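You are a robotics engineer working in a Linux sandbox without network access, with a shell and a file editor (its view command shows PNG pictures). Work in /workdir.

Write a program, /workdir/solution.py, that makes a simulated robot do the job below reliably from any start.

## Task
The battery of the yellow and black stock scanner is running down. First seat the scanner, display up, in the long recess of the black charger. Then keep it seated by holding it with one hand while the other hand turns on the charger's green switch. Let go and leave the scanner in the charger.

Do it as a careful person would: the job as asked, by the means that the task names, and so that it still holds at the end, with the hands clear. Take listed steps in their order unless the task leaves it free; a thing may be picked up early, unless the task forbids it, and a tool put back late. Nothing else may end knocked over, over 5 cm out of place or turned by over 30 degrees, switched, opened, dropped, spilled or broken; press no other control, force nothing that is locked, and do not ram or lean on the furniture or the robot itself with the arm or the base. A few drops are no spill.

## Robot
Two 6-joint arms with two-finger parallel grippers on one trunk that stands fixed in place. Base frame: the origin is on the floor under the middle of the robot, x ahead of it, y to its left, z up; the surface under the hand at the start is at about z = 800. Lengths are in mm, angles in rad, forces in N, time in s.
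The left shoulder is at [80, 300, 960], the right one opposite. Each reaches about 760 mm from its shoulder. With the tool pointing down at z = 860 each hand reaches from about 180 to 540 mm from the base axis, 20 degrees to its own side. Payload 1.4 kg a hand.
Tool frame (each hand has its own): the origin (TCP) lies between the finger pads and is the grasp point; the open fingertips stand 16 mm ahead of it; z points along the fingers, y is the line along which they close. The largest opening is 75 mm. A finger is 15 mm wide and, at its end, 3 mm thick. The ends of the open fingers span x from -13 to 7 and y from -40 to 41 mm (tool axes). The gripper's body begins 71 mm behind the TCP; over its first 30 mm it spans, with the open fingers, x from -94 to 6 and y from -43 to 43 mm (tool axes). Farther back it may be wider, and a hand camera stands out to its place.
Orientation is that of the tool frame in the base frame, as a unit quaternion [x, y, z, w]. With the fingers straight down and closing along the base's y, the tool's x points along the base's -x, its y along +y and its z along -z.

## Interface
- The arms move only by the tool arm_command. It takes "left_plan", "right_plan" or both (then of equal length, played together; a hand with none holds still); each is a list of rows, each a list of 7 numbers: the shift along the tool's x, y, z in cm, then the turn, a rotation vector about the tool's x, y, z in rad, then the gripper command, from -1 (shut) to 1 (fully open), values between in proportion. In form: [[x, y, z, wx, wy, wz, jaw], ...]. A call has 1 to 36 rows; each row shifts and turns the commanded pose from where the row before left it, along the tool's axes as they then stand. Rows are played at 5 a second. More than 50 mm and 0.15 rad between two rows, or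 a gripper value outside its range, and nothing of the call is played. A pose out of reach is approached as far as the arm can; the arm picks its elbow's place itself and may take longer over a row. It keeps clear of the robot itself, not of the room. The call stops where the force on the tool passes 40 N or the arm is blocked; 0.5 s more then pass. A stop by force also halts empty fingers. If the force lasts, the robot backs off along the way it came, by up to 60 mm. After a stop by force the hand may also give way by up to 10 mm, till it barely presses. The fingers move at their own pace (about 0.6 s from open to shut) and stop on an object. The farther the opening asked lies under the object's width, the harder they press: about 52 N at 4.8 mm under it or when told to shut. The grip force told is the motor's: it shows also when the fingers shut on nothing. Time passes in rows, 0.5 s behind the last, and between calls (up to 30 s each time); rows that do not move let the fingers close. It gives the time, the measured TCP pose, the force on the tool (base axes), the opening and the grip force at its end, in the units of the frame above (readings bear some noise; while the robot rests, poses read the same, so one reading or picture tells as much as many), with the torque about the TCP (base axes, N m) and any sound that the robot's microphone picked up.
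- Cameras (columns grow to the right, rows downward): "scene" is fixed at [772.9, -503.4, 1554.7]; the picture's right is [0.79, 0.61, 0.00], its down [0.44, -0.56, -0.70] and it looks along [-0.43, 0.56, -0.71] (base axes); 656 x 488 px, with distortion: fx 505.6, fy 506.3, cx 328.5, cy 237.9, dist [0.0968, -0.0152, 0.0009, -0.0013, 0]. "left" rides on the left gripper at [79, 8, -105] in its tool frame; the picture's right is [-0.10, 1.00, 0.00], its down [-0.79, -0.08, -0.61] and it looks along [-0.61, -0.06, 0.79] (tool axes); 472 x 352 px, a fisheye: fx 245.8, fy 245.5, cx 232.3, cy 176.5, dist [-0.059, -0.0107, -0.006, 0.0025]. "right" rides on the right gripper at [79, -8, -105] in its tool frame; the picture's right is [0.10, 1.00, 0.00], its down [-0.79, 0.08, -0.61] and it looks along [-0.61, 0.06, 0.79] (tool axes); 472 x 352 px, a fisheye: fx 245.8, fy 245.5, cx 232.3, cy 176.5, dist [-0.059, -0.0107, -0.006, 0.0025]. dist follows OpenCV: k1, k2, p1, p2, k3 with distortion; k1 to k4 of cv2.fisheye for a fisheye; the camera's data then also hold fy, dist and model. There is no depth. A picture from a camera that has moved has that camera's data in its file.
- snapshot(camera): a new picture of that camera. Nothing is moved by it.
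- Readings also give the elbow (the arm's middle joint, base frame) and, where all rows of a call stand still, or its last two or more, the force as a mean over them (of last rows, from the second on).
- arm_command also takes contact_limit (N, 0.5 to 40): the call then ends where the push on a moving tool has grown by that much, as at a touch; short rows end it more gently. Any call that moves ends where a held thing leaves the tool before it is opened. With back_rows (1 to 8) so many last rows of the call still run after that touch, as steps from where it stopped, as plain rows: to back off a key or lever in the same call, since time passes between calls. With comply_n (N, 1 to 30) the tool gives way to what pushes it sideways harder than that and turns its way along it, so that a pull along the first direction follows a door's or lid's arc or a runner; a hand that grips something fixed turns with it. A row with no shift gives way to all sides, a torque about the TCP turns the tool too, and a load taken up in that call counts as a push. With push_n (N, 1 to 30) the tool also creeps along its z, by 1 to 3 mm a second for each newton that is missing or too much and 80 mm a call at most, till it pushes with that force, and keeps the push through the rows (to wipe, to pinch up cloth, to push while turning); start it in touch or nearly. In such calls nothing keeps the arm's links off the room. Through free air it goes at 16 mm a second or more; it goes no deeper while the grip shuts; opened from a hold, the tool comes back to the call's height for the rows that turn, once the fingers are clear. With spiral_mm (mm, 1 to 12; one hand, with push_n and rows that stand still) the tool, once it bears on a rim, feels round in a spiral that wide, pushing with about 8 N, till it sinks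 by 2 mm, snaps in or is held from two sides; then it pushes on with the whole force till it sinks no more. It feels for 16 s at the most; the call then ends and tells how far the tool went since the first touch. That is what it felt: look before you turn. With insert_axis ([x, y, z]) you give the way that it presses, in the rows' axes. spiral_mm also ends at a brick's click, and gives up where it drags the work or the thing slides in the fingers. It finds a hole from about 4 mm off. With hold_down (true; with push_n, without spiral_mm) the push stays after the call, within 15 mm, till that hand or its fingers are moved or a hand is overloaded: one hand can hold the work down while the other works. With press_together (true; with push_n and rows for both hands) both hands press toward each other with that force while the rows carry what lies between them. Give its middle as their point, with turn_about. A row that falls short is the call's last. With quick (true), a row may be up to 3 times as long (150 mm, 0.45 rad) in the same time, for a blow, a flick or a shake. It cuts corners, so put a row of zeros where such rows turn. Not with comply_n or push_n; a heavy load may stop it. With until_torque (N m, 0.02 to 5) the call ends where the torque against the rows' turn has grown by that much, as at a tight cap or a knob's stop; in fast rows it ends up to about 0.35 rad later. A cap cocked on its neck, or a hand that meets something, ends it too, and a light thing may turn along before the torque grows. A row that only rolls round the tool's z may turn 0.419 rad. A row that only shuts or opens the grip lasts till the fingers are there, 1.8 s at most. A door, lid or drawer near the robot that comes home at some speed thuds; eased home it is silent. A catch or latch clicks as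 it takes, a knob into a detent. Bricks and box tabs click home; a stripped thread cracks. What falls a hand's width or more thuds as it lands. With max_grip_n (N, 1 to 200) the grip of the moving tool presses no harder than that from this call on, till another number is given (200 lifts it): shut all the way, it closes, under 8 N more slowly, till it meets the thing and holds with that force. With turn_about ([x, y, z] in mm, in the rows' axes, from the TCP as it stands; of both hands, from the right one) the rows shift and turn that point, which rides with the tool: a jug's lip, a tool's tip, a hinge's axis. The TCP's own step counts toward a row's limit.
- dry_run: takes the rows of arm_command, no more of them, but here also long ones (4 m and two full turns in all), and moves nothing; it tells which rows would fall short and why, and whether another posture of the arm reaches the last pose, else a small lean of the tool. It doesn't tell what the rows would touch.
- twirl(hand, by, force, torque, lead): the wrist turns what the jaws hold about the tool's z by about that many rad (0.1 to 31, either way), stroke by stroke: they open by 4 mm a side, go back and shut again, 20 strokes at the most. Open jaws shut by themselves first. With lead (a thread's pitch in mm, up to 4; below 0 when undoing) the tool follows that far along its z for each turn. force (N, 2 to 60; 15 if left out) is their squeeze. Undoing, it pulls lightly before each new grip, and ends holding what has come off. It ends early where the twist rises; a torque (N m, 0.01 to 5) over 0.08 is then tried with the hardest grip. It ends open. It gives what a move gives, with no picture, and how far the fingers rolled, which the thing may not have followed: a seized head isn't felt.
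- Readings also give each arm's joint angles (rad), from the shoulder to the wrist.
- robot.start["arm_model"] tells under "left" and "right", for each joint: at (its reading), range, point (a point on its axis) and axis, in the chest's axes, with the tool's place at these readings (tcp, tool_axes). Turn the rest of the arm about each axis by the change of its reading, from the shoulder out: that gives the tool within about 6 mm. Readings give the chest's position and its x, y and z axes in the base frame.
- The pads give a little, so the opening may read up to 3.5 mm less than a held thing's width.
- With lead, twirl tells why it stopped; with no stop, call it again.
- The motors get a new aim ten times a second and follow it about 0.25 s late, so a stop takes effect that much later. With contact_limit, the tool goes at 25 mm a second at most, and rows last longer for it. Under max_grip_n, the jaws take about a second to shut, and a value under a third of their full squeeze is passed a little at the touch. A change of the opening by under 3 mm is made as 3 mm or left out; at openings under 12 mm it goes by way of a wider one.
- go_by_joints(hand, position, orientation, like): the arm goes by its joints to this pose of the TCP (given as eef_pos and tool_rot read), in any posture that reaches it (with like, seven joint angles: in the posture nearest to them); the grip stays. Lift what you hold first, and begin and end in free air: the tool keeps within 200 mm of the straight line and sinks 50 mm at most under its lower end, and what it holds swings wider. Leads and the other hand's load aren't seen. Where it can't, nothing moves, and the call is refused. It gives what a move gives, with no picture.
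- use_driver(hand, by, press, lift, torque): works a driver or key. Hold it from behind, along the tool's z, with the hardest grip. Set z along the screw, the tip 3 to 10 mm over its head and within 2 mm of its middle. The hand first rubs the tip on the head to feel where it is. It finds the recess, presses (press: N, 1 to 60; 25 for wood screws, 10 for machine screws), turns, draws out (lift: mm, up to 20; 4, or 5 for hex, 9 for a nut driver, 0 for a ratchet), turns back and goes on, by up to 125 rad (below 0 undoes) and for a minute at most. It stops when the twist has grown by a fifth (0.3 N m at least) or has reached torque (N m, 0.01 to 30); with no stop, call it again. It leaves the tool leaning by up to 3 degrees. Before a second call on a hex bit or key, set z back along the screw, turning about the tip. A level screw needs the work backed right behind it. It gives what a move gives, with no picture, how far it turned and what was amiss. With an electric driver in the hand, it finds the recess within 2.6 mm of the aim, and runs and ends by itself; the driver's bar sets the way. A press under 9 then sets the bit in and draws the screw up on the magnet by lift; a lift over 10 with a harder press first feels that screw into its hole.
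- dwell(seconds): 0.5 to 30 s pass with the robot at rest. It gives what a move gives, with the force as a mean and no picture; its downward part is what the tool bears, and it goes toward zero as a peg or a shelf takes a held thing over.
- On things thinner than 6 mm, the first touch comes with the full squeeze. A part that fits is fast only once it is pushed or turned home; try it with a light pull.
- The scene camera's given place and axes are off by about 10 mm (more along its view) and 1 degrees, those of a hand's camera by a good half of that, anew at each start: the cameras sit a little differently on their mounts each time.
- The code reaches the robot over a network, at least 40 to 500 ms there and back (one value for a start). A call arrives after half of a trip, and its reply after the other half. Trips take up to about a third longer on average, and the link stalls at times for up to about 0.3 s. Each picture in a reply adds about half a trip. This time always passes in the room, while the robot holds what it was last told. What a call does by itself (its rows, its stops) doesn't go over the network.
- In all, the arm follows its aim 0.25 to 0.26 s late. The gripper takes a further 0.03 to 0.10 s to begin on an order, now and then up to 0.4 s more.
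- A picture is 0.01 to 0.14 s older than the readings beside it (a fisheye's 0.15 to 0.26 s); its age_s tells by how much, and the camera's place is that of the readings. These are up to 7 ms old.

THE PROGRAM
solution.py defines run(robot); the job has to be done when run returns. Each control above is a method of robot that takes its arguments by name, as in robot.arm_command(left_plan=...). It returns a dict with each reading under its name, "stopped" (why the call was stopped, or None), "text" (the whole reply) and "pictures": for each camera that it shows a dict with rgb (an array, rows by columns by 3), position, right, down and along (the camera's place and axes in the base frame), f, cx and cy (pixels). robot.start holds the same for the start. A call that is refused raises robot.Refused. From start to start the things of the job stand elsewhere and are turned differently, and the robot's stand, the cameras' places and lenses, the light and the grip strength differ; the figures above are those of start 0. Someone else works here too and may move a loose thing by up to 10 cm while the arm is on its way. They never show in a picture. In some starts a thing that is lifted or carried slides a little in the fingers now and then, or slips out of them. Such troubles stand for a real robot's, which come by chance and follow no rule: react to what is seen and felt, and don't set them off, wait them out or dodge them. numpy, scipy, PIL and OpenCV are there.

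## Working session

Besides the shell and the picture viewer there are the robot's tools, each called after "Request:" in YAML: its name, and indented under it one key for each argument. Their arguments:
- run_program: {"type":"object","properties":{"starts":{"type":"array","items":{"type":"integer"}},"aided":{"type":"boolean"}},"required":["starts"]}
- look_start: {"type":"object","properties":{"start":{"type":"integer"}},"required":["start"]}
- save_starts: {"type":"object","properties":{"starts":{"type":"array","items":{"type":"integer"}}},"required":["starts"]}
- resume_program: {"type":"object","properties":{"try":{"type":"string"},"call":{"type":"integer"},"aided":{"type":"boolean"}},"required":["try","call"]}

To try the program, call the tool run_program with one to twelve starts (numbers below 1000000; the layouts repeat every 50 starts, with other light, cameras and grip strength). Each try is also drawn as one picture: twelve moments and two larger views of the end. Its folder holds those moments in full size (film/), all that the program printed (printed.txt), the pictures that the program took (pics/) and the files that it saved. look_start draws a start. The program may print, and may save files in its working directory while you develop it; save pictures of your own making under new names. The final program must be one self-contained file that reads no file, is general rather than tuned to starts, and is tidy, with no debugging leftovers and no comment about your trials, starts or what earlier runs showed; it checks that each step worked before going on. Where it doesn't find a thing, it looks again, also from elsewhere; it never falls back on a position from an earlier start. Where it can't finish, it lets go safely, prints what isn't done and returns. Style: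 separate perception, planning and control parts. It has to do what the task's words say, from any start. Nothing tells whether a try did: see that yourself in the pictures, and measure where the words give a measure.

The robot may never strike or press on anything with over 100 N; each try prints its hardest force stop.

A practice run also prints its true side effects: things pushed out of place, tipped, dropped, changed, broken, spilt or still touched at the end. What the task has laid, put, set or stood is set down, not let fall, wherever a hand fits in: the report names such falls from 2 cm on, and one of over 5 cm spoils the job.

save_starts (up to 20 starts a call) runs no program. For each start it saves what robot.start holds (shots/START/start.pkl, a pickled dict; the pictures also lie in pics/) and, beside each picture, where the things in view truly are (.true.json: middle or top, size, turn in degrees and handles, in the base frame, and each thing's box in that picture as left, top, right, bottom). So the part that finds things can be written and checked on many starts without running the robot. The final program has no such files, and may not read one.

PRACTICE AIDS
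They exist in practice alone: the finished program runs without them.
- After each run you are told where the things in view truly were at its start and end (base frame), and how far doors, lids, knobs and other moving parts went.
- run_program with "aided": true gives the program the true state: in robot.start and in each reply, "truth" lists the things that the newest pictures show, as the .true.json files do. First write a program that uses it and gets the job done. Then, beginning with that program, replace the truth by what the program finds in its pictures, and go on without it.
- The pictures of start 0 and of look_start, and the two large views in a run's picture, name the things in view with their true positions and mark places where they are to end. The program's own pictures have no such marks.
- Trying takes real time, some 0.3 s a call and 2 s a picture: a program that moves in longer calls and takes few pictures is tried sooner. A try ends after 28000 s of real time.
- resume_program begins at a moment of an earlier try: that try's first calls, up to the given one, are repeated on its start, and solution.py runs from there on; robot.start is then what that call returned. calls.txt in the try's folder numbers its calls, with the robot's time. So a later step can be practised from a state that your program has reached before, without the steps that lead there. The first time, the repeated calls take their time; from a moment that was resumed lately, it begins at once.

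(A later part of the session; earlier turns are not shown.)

```bash
cd /workdir/dev && cat src/e_control.py; cat build.py; cat lg.sh; cat ed.py
```

```text
# ======================================================================================
# Control
# ======================================================================================

class Hand:
    """One arm with its gripper. Poses are true poses: the known error of the readings is taken out."""

    def __init__(self, robot, readings, name):
        self.robot, self.readings, self.name = robot, readings, name
        self.side = 1 if name == 'left' else -1
        self.linkage = Linkage(readings, name)
        self.jaw, self.heard_click = 1.0, False
        self.command = self.reading  # what the reading would be without load and contact
        self.error = np.zeros(6)  # in axes that swing with the shoulder
        self.spread = doubt(6, 6, 3.5, 3.5)
        self.mount = true_mount(readings['pictures'][name], self.reading, self.side, self.opening)

    @property
    def reading(self):
        rotation = Rotation.from_quat(self.readings[f'{self.name}_tool_rot'])
        return pose(rotation.as_matrix(), self.readings[f'{self.name}_eef_pos'])

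    @property
    def pose(self):
        return nudge(self.reading, self._offset(self.reading))

    @property
    def opening(self):
        return max(0, round(self.readings[f'{self.name}_opening']))

    @property
    def parts(self):
        return hand_parts(self.side, self.opening)

    def bodies(self):
        joints = np.array(self.readings[f'{self.name}_joint angles'])[Linkage.JOINTS]
        rods = [Part(np.vstack([a + radius * BALL, b + radius * BALL])) for a, b, radius in self.linkage.links(joints)]
        return [Body(self.parts, self.pose), Body(rods, np.eye(4))]

    def _swing(self, T):
        return np.kron(np.eye(2), turn('z', bearing(T[:3, 3] - self.linkage.points[0]))[:3, :3])

    def _offset(self, T):
        """The step from the reading to the true pose near T. The arm droops as it reaches out."""
        reach = norm((T[:3, 3] - self.linkage.points[0])[:2])
        return self._swing(T) @ (self.error + (0, 0, -0.04 * max(reach - 330, 0), 0, 0, 0))

    def reading_at(self, T):
        return nudge(T, -self._offset(T))

    def seen_at(self, T):
        self.error = self.error + self._swing(T).T @ gap(T, self.pose)
        self.spread = doubt(6, 6, 1.5, 1.5)

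    def _play(self, rows):
        """Play rows of tool steps; returns why they were stopped, or None."""
        for first in range(0, len(rows), 36):
            plan = [[*map(float, row), self.jaw] for row in rows[first:first + 36]]
            try:
                reply = self.robot.arm_command(**{f'{self.name}_plan': plan})
            except self.robot.Refused as refusal:
                return f'refused: {refusal}'
            self.readings.update(reply)
            self.heard_click = 'click' in str(reply.get('heard'))
            if reply['stopped']:
                self.command = self.reading
                return reply['stopped']
            for row in plan:
                self.command = self.command @ pose(spin(row[3:6]), 10 * np.array(row[:3]))
        return None

    def move(self, stops, pace=22, slack=False):
        """Go through the poses in straight lines, at up to `pace` mm a row; returns why it stopped, or None.

        The pull that the joints have built up against a load or a contact stays, unless `slack` takes it out.
        """
        here, rows = self.command if slack else self.reading, []
        for stop in stops:
            start, whole = here, gap(self.reading_at(stop), here)
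            count = int(np.ceil(1.5 * max(norm(whole[:3]), 220 * norm(whole[3:]), 1) / pace))
            for share in np.linspace(0, 1, count + 1)[1:]:
                there = nudge(start, whole * share ** 2 * (3 - 2 * share))
                step = gap(there, here).reshape(2, 3) @ here[:3, :3]
                rows.append(np.concatenate([step[0] / 10, step[1]]))
                here = there
        return self._play(rows + [np.zeros(6)])

    def go(self, stops, pace=22, within=None, slack=False):
        """Move and, if asked, make up for load and friction to end within so many mm."""
        stopped = self.move(stops, pace, slack)
        for _ in range(3 if within else 0):
            far, turned = apart(self.pose, stops[-1])
            if stopped or (far < within and turned < within / 2):
                break
            stopped = self.move(stops[-1:], pace)
        if stopped:
            raise Trouble(f'the {self.name} hand was stopped: {stopped}')

    def note_no_strain(self):
        self.command = self.reading

    def set_fingers(self, opening):
        self.jaw = opening / 37.5 - 1
        self._play([np.zeros(6)] * 3)


class Job:
    """The steps of the job."""

    VANTAGES = [shift(330, 130, 1020) @ pointing(-25, 35), shift(330, 150, 1040) @ pointing(35, 25),
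                shift(330, 90, 1060) @ pointing(-10, 0), shift(400, 60, 1000) @ pointing(-10, 30),
                shift(330, 60, 1000) @ pointing(60, 10)]

    def __init__(self, robot):
        readings = dict(robot.start)
        self.left, self.right = Hand(robot, readings, 'left'), Hand(robot, readings, 'right')
        self.sight = Sight(robot, {'left': self.left, 'right': self.right})
        self.things = self.sight.things
        self.held = None  # the scanner's pose in the left tool's frame while it is gripped
        self.seated = self.switched = False

    def planner(self, hand):
        other = self.right if hand is self.left else self.left
        carrying = hand is self.left and self.held is not None
        bodies = [body for name, body in self.things.items() if not (carrying and name == 'scanner')]
        return Planner(hand, bodies + other.bodies(), hand.opening, self.held if carrying else None)

    def travel(self, hand, goals):
        """Take an empty hand to the first of the goals to which there is a free way."""
        planner = self.planner(hand)
        way = next(filter(None, (planner.route(hand.pose, goal) for goal in goals)), None)
        if not way:
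            raise Trouble(f'the {hand.name} hand finds no free way')
        if apart(way[-1], hand.pose)[0] > 20:
            hand.go(way)

    # Looking

    def survey(self):
        """Find the charger, then the gauge."""
        self.left.go([shift(-20, -40, 60) @ self.left.pose])
        for vantage in self.VANTAGES:
            self.travel(self.left, [vantage])
            if 'charger' not in self.things:
                self.sight.locate('scene', 'charger')
                seen = self.things.pop('charger', None)
                guesses = [Body(seen.parts, seen.T, doubt(20, 0, 0, 0.7))] if seen else []
                if self.sight.locate('left', 'charger', guesses):
                    self.things['charger'].spread = KNOWN
            elif self.sight.locate('left', 'gauge') or self.sight.locate('scene', 'gauge'):
                self.things['gauge'].spread = doubt(3, 0, 0, 1)
                break
        if 'charger' not in self.things:
            raise Trouble('the charger was not found')

    def watch(self):
        """Bring the right hand to where its camera sees the charger and the bench before it."""
        charger = self.things['charger'].T
        self.travel(self.right, [charger @ shift(x, -160, 160) @ pointing(heading, 36)
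                                 for x, heading in ((-85, 75), (-110, 68), (-130, 65), (-160, 55))])

    def look_for_scanner(self, camera):
        guesses = []
        if 'scanner' in self.things:
            last = self.things['scanner'].T
            guesses = [resting('scanner', last, self.things)]
            if guesses[0].spread is LOOSE:
                guesses.insert(0, Body(SCANNER.parts, last, LOOSE))
        return self.sight.locate(camera, 'scanner', guesses)

    def find_scanner(self, cameras):
        for vantage in [None] + self.VANTAGES:
            if vantage is not None:
                self.travel(self.left, [vantage, raised(vantage, 50)])
            if any(self.look_for_scanner(camera) for camera in cameras):
                self.seated = is_seated(self.things)
                return
        raise Trouble('the scanner was not found')

    def track(self):
        """Measure how the scanner lies in the fingers; returns whether it was seen."""
        guess = Body(SCANNER.parts, self.left.pose @ self.held, LOOSE)
        if not any(self.sight.locate(camera, 'scanner', [guess], False) for camera in ('right', 'left', 'scene')):
            self.things['scanner'] = guess
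            return False
        self.held = inv(self.left.pose) @ self.things['scanner'].T
        self.seated = is_seated(self.things)
        return True

    def read_lever(self):
        """The lever's lean as a camera sees it, or None."""
        charger = self.things['charger'].T
        for camera in ('right', 'scene', 'left'):
            view = self.sight.locate(camera, 'charger', [Body(charger_parts(None), charger)], False)
            angle = view and lever_angle(view, charger)
            if angle is not None:
                self.things['charger'].parts = charger_parts(np.sign(angle) * LEVER_THROW)
                return angle
        self.things['charger'].parts = CHARGER.parts
        return None

    # The left hand

    def close_on(self, width):
        self.left.note_no_strain()
        self.left.set_fingers(0)
        if not -3.5 < self.left.opening - width < 7:
            raise Trouble('the fingers did not close on the scanner')
        self.held = inv(self.left.pose) @ self.things['scanner'].T

    def grasp(self, move):
        """Come down on the scanner in stages, looking before each, and grip it."""
        self.left.set_fingers(move.opening)
        self.left.go(move.way_there)
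        planned = self.things['scanner'].T
        for height in (HOVER, 36, 0):
            if not any(self.look_for_scanner(camera) for camera in ('left', 'right')):
                raise Trouble('the scanner is no longer under the hand')
            far, turned = apart(self.things['scanner'].T, planned)
            if far > 20 or turned > 10:
                raise Trouble('the scanner has moved')
            self.left.go([raised(self.things['scanner'].T @ move.grip, height)], 10, within=2.5 if height else 1.5)
        self.close_on(move.width)

    def lift(self):
        self.seated = False
        self.left.go([raised(self.left.pose, OVER_RIM if is_over_charger(self.things) else CARRY)], 10, within=5)
        self.track()

    def carry(self, goal, within, margin):
        """Take the scanner to a pose without lifting it any higher; returns whether it was seen there."""
        way = self.planner(self.left).route(self.left.pose, goal @ inv(self.held), True, margin)
        if not way:
            raise Trouble('there is no free way for the scanner')
        self.left.go(way, 16, within)
        return self.track()

    def set_down(self, goal):
        """Lower the scanner till it touches, then let its support take the weight."""
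        self.left.go([goal @ inv(self.held)], 6)
        self.left.go([raised(goal @ inv(self.held), -2)], 5, slack=True)

    def open_fingers(self):
        """Open just enough to free the scanner."""
        if self.held is not None:
            self.things['scanner'].T, self.held = self.left.pose @ self.held, None
        self.left.set_fingers(min(max(self.left.opening + 13, 48), 75))

    def withdraw(self):
        self.left.go([raised(self.left.pose, HOVER + 10)], 12, slack=True)

    def insert(self):
        """Lay the scanner in the recess or, if the hand does not reach, half way in."""
        charger = self.things['charger'].T
        for _ in range(0 if is_over_charger(self.things) else 3):
            self.carry(gate_of(charger), 4, 15)
            far, turned = apart(self.things['scanner'].T, gate_of(charger))
            if far < 7 and turned < 3:
                break
        for passes in range(7):
            berth = next((berth for berth in berths_of(charger)
                          if spare_bend(self.left, self.things, berth, inv(self.held)) is not None), None)
            if berth is None:
                raise Trouble('the recess is out of reach with this grip')
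            seen = self.carry(raised(berth, OVER_RIM), 2, 3)
            far, turned = apart(self.things['scanner'].T, raised(berth, OVER_RIM))
            if seen and max(far / 2.5, turned / 1.2) < 1 + 0.15 * passes:
                return self.set_down(berth)
        raise Trouble('the scanner cannot be brought over the recess')

    def seat_scanner(self):
        """Bring the scanner into the recess, if need be by way of other places, and keep hold of it."""
        for _ in range(5):
            self.find_scanner(('left', 'right', 'scene'))
            move = plan_move(self.left, self.right.bodies(), self.things)
            self.grasp(move)
            if move.place is not None:
                self.lift()
                self.carry(raised(move.place, CARRY), 5, 15)
                self.set_down(move.place)
            elif not is_seated(self.things):
                self.lift()
                self.insert()
            self.open_fingers()  # so it settles flat
            if move.place is None and self.look_for_scanner('right') and is_seated(self.things):
                self.close_on(move.width)
                self.left.go([raised(self.left.pose, -5)], 4)
                return
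            self.withdraw()
        raise Trouble('the scanner does not go into the recess')

    # The right hand

    def push_lever(self):
        """Push the lever over with the shut fingertips; returns whether it clicked."""
        pivot = self.things['charger'].T @ shift(*LEVER_PIVOT)
        attitude = pointing(50, 50) @ turn('z', 90) @ shift(4.8, -2.9, -16)

        def tip_at(x, y=0, z=0):
            return pivot @ shift(x, 4 + y, 18 + z) @ attitude

        self.right.set_fingers(0)
        self.travel(self.right, [tip_at(-45, -25, 25)])
        for stop in (tip_at(-35, -5, 5), tip_at(-26), tip_at(-26)):
            self.sight.locate('right', 'charger', [self.things['charger']], False)
            self.right.go([stop], 10, within=1.5)
        self.right.note_no_strain()
        clicked = False
        for _ in range(10):
            tip = (inv(pivot) @ self.right.pose @ inv(attitude))[0, 3]
            if tip > 0 or clicked or self.right.move([tip_at(min(tip + 12, 5))], 4):
                break
            clicked = self.right.heard_click
        self.right.go([self.right.pose @ shift(z=-4), self.right.pose @ shift(z=-50)], 8, slack=True)
        return clicked

    def switch_on(self):
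        for _ in range(3):
            if not (self.track() and self.seated):
                raise Trouble('the held scanner is not seated')
            clicked = self.push_lever()
            self.watch()
            angle = self.read_lever()
            self.switched = clicked if angle is None else angle > LEVER_THROW / 2
            if self.switched:
                return
        raise Trouble('the switch does not go over')

    # The whole job

    def let_go(self):
        """Free the left hand, after lowering onto what is below any scanner that it still holds."""
        if self.held is not None and self.left.opening > HANDLE_WIDTH / 2:
            planner, start = self.planner(self.left), self.left.pose
            depth = next((d for d in range(0, 100, 2) if planner.check(raised(start, -d))[1] < 1), 0)
            self.left.move([raised(start, -depth)], 5)
            self.left.move([raised(start, -depth)], 5, slack=True)
        self.open_fingers()
        if self.left.pose[2, 3] < BENCH + 2 * HOVER:
            self.withdraw()

    def attempt(self):
        self.watch()
        self.seat_scanner()
        if not self.switched:
            self.switch_on()
        self.let_go()
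        self.travel(self.left, self.VANTAGES)
        self.find_scanner(('right', 'left', 'scene'))
        if not self.seated:
            raise Trouble('the scanner has left its seat')

    def work(self):
        """Do the job. After a mishap, let go and go on from how the things then lie."""
        self.survey()
        for left_over in reversed(range(8)):
            try:
                return self.attempt()
            except Trouble:
                self.let_go()
                if not left_over:
                    raise


def run(robot):
    job = Job(robot)
    try:
        job.work()
    except Trouble as trouble:
        undone = [step for step, done in (('seating the scanner', job.seated), ('switching on', job.switched))
                  if not done]
        print(f'Not done: {" and ".join(undone) or "the last check"}, because {trouble}.')
    else:
        print('Done: the scanner is seated and the charger is on.')
import glob,sys
src=''.join(open(f).read() for f in sorted(glob.glob('/workdir/dev/src/*.py')))
open('/workdir/dev/main.py','w').write(src)
if len(sys.argv)>1:
    extra=open('/workdir/dev/harness.py').read() if sys.argv[1]=='debug' else ''
    open('/workdir/solution.py','w').write(src+extra)
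#!/bin/bash
# lg.sh run start [from] [to]
f=$(ls -d /workdir/runs/$(printf %03d $1)_start$2)/log.txt
python3 - "$f" "${3:-0}" "${4:-9999}" "${5:-}" <<'P'
import sys,re
L=open(sys.argv[1]).read().split('\n');a,b=int(sys.argv[2]),int(sys.argv[3]);mode=sys.argv[4];n=0;out=[]
for l in L:
    m=re.match(r'\s+#(\d+)',l)
    if m:n=int(m.group(1))
    if not a<=n<=b: continue
    l=l.replace('handerr','he').replace(', ',' ').replace('-0.0','0').replace('.0 ',' ').replace('.0]',']').replace('scanner [','[').strip()
    if ' rel ' in l: l=re.sub(r'\] \[[-\d. ]+\] ypr\[[-\d. ]+\] rel','] rel',l)
    l=re.sub(r' [\d.]+s$','',l)
    if l.startswith('err'):
        if mode!='l' and out: out[-1]+=' '+l
    elif l.startswith('>>'):
        if l[3:] not in('close_on','open_fingers','withdraw','work','attempt','seat_scanner','find_scanner'): out.append(l)
    elif mode=='l' and re.match(r'#\d+ t\d',l) and 'stopped' not in l and 'heard' not in l: pass
    else: out.append(l)
print('\n'.join(out))
P
import glob
def rep(a,b,n=1):
    hits=[f for f in glob.glob('/workdir/dev/src/*.py')+['/workdir/dev/harness.py'] if a in open(f).read()]
    assert len(hits)==1,(a,hits)
    s=open(hits[0]).read();assert s.count(a)==n,(a,s.count(a));open(hits[0],'w').write(s.replace(a,b))
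def span(a,z,b):
    hits=[f for f in glob.glob('/workdir/dev/src/*.py') if a in open(f).read()];assert len(hits)==1,(a,hits)
    s=open(hits[0]).read();i=s.index(a);j=s.index(z,i) if z else len(s);open(hits[0],'w').write(s[:i]+b+s[j:])
```

```bash
cd /workdir/dev && cat harness.py; cat c2.py c3.py show.py q1.py; ls /workdir /workdir/runs
```

```text
# ---------------------------------------------------------------- development harness
import pickle, time, traceback, builtins
_L=[]
def print(*a):
    m=' '.join(map(str,a));_L.append(m)
    if not m.startswith((' ','>>','PLAN')): builtins.print(m[:600] if not m.startswith('Traceback') else m[-900:])
def _f(v): v=np.array(v,float);return np.r_[v[:3],np.degrees(v[3:])].round(1).tolist()
def _p(T): return f'{T[:3,3].round(1).tolist()} ypr{Rotation.from_matrix(T[:3,:3]).as_euler("ZYX",degrees=True).round(1).tolist()}'
class _Rec:
    def __init__(s,robot): s.robot=robot;s.start=robot.start;s.Refused=robot.Refused;s.log=[('start',{},robot.start)];s.truth={}
    def __getattr__(s,name):
        def call(**k):
            r=getattr(s.robot,name)(**k);s.log.append((name,k,r));n=len(s.log)-1
            for t in r.get('truth') or []: s.truth[t['name']]=t
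            if name in('arm_command','dwell'):
                h='right' if 'right_plan' in k else 'left';pl=k.get(h+'_plan',[]);o={a:b for a,b in k.items() if 'plan' not in a}
                known={'stopped','text','t','pictures','truth','chest position','chest axes'}
                ex={a:b for a,b in r.items() if a not in known and not a.startswith(('left_','right_')) and 'allow' not in a}
                print(f'  #{n} t{r["t"]:.0f} {h} {len(pl)}r {o or ""} pos{r[h+"_eef_pos"]} F{r[h+"_ft_force"]} op{r[h+"_opening"]} g{r[h+"_grasp_force"]} q3 {r[h+"_joint angles"][3]}',r['stopped'] or '',ex or '')
            return r
        return call
def _draw(v,bodies,path):
    e=outline(v,bodies);rgb=v.lens['rgb'].copy();rgb[~v.free]=(rgb[~v.free]*0.75+[0,0,40]).astype(np.uint8);z=1.5
    im=cv2.warpAffine(rgb,np.array([[z,0,0],[0,z,0]]),(int(rgb.shape[1]*z),int(rgb.shape[0]*z)),flags=cv2.INTER_CUBIC)
    if len(e.pixels):
        off,w=edge_offsets(v,e,2)
        for u,o,c in zip(e.pixels,off,w): cv2.circle(im,tuple((u*z).round().astype(int)),1,(0,255,255) if c>0.3 and abs(o)<1 else (255,0,255),-1)
    cv2.imwrite(path,im[:,:,::-1],[1,85])
def _install():
    g=globals();fit0=fit;last=[]
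    def fit1(v,b):
        r=fit0(v,b);last.append((v,b,r));return r
    g['fit']=fit1;loc0=Sight.locate
    def loc(s,camera,name,*a,**k):
        last.clear();t=time.process_time();r=loc0(s,camera,name,*a,**k);n=len(s.robot.log)-1
        msg=f'  #{n} look {camera} {name} '+' '.join('['+' '.join(f'{c}/{f:.2f}' for c,f in x[2])+']' for x in last)
        if r:
            T=s.things[name].T;msg+=' '+_p(T)
            if name!='charger' and 'charger' in s.things:
                C=s.things['charger'].T;msg+=' rel '+_p(inv(C)@T);tr=s.robot.truth
                if name=='scanner' and 'stock scanner' in tr and 'scanner cradle' in tr:
                    q=tr['stock scanner'];c=np.array(tr['scanner cradle']['top'])-[0,0,25]
                    msg+=f' ERR {(apply(inv(C)@T,(0,0,18))-(np.array(q["centre"])-c)).round(1).tolist()} tilt{q["tilt"]}'
            if camera in s.hands: msg+=f' handerr{_f(s.hands[camera]._swing(s.hands[camera].reading).T@s.hands[camera]._offset(s.hands[camera].reading))}'
        else: msg+=' NOT FOUND'
        print(msg,f'{time.process_time()-t:.1f}s')
        if last: x=last[-1] if r else last[0];_draw(x[0],x[1],f'fit_{n:03d}_{camera}.jpg')
        return r
    Sight.locate=loc;pm0=plan_move
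    def pm(*a,**k):
        t=time.process_time();m=pm0(*a,**k);print('PLAN grip',_p(m.grip@turn('y',180)),'open',m.opening,'place',m.place is not None and _p(m.place),f'{time.process_time()-t:.1f}s');return m
    g['plan_move']=pm;tr0=Trouble.__init__
    def tr(s,*a): print('TROUBLE',a);tr0(s,*a)
    Trouble.__init__=tr
    for n,f in list(vars(Job).items()):
        if callable(f) and not n.startswith('_') and n not in('planner','track','look_for_scanner','travel','carry') and not isinstance(f,staticmethod):
            def w(s,*a,_g=f,_n=n,**k): print('>>',_n);return _g(s,*a,**k)
            setattr(Job,n,w)
    go0=Hand.move
    def mv(s,stops,*a,**k):
        r=go0(s,stops,*a,**k);print('       err',_f(gap(s.pose,stops[-1])),f'{len(stops)} stops' if len(stops)>1 else '');return r
    Hand.move=mv
_install();_run=run
def run(robot):
    _L.clear();rec=_Rec(robot)
    try: _run(rec)
    except Exception: print(traceback.format_exc())
    finally: pickle.dump(rec.log,open('log.pkl','wb'));open('log.txt','w').write('\n'.join(_L)+'\n')
import sys,glob,pickle
from main import *
def rd(r,h): return pose(Rotation.from_quat(r[h+'_tool_rot']).as_matrix(),r[h+'_eef_pos'])
def data(d,h='left'):
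    log=pickle.load(open(d+'/log.pkl','rb'));L=Linkage(log[0][2],h);L.low-=1;L.high+=1
    cmd=rd(log[0][2],h);q0=np.array(log[0][2][h+'_joint angles'])[L.JOINTS];q0=L.solve(cmd,q0);qc0=q0;out=[]
    for n,(name,k,r) in enumerate(log):
        if name=='arm_command' and h+'_plan' in k:
            for row in k[h+'_plan']: cmd=cmd@pose(spin(row[3:6]),np.array(row[:3])*10)
            if r['stopped']: cmd=rd(r,h)
            qr=np.array(r[h+'_joint angles'])[L.JOINTS]
            q=L.solve(rd(r,h),qr);qc=L.solve(cmd,qr)
            if q is None or qc is None: continue
            out.append(dict(n=n,q=q,qr=qr,dq=q-q0,dc=qc-qc0,lag=qc-q,held=r[h+'_grasp_force']>45 and r[h+'_opening']>20,F=np.r_[r[h+'_ft_force'],r[h+'_ft_torque']],rows=len(k[h+'_plan']),L=L));q0=q;qc0=qc
    return out
if __name__=='__main__':
    D=data(f'/workdir/runs/{int(sys.argv[1]):03d}_start{sys.argv[2]}')
    i=lambda v:' '.join(f'{x:5.0f}' for x in v*1000)
    for e in D:
        if int(sys.argv[3])<=e['n']<=int(sys.argv[4]):
            T,p,a=e['L'].forward(e['q']);tau=np.cross(a,T[:3,3]-p)@e['F'][:3]/1000+a@e['F'][3:]
            print(f"{e['n']:3d} {'H' if e['held'] else ' '} dq {i(e['dq'])} | lag {i(e['lag'])} | tau {' '.join(f'{x:5.2f}' for x in tau)}")
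from c2 import *
runs=[(a.split(':')[0],a.split(':')[1],int(a.split(':')[2])) for a in sys.argv[1:]]
for r,h,last in runs:
    D=[e for e in data('/workdir/runs/'+r,h) if e['n']<last]
    for held in(False,True):
        o=[]
        for j in range(6):
            s=''
            for sg in(1,-1):
                y=np.array([e['lag'][j] for e in D if e['held']==held and sg*e['dq'][j]>0.008])*1000
                s+=f'{np.median(y):4.0f}±{1.5*np.median(abs(y-np.median(y))):<2.0f}' if len(y) else '       '
            o.append(s)
        print(r[4:],h[0],'H' if held else ' ','|'.join(o))
import sys,glob,cv2
from common import *
d=glob.glob(f"/workdir/runs/{int(sys.argv[1]):03d}_start{sys.argv[2]}")[0];sys.argv.pop(2)
fs=sorted(glob.glob(d+'/**/fit_*.jpg',recursive=True))
if sys.argv[2:]: fs=[f for f in fs if str(int(f.split('fit_')[1][:3])) in sys.argv[2:]]
ims=[label(cv2.imread(f)[:,:,::-1],f.split('fit_')[1][:-4]) for f in fs]
ims=[cv2.resize(i,(708,528),interpolation=cv2.INTER_AREA) for i in ims]
n=3 if len(ims)!=4 else 2
montage(ims,min(n,len(ims)),'/workdir/view/a.png',0.9 if len(ims)<10 else 0.75)
from common import *
from vis import *
from main import *
import main,time,sys
main.true_mount=lambda *a:np.eye(4)
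def put(h,T):
    q=h.linkage.solve(h.reading_at(T));R=h.reading_at(T);j=np.zeros(7);j[Linkage.JOINTS]=q
    h.readings.update({h.name+'_eef_pos':R[:3,3],h.name+'_tool_rot':Rotation.from_matrix(R[:3,:3]).as_quat(),h.name+'_joint angles':j})
def _p(T): return f'{T[:3,3].round().tolist()} {Rotation.from_matrix(T[:3,:3]).as_euler("ZYX",degrees=True).round().tolist()}'
def setup(s):
    class R: start=start(s)
    T=truth(s);j=Job(R)
    for n in SHAPES: j.things[n]=Body(SHAPES[n].parts,truthpose(T,n))
    return j
if __name__=='__main__':
  for s in (map(int,sys.argv[1:]) if sys.argv[1:] else range(50)):
    j=setup(s);L=j.left;pl=j.planner(L);a=L.pose;b=shift(-20,-40,60)@a
    c=[min(pl.clearances(line(x,y))) for x,y in((a,b),(b,j.VANTAGES[0]),(j.VANTAGES[0],j.VANTAGES[1]))]
    put(L,j.VANTAGES[1]);j.right.go=lambda way,*a:put(j.right,way[-1]);j.watch();t=time.time()
    try:
        m=plan_move(L,j.right.bodies(),j.things);o=f'grip {_p(m.grip@turn("y",180))} op{m.opening} way{len(m.way_there)} goal '+('seat' if m.place is None else _p(inv(j.things["charger"].T)@m.place))
    except Trouble as e: o=str(e)
    print(s,round(pl.check(a)[1]),np.round(c),'sc',_p(j.things['scanner'].T)[:-10],o,round(time.time()-t,1))
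/workdir:
dev
pics
runs
shots
solution.py
start0
view

/workdir/runs:
004_start12
005_start9
006_start34
007_start34
008_start34
009_start10
009_start2
009_start7
```

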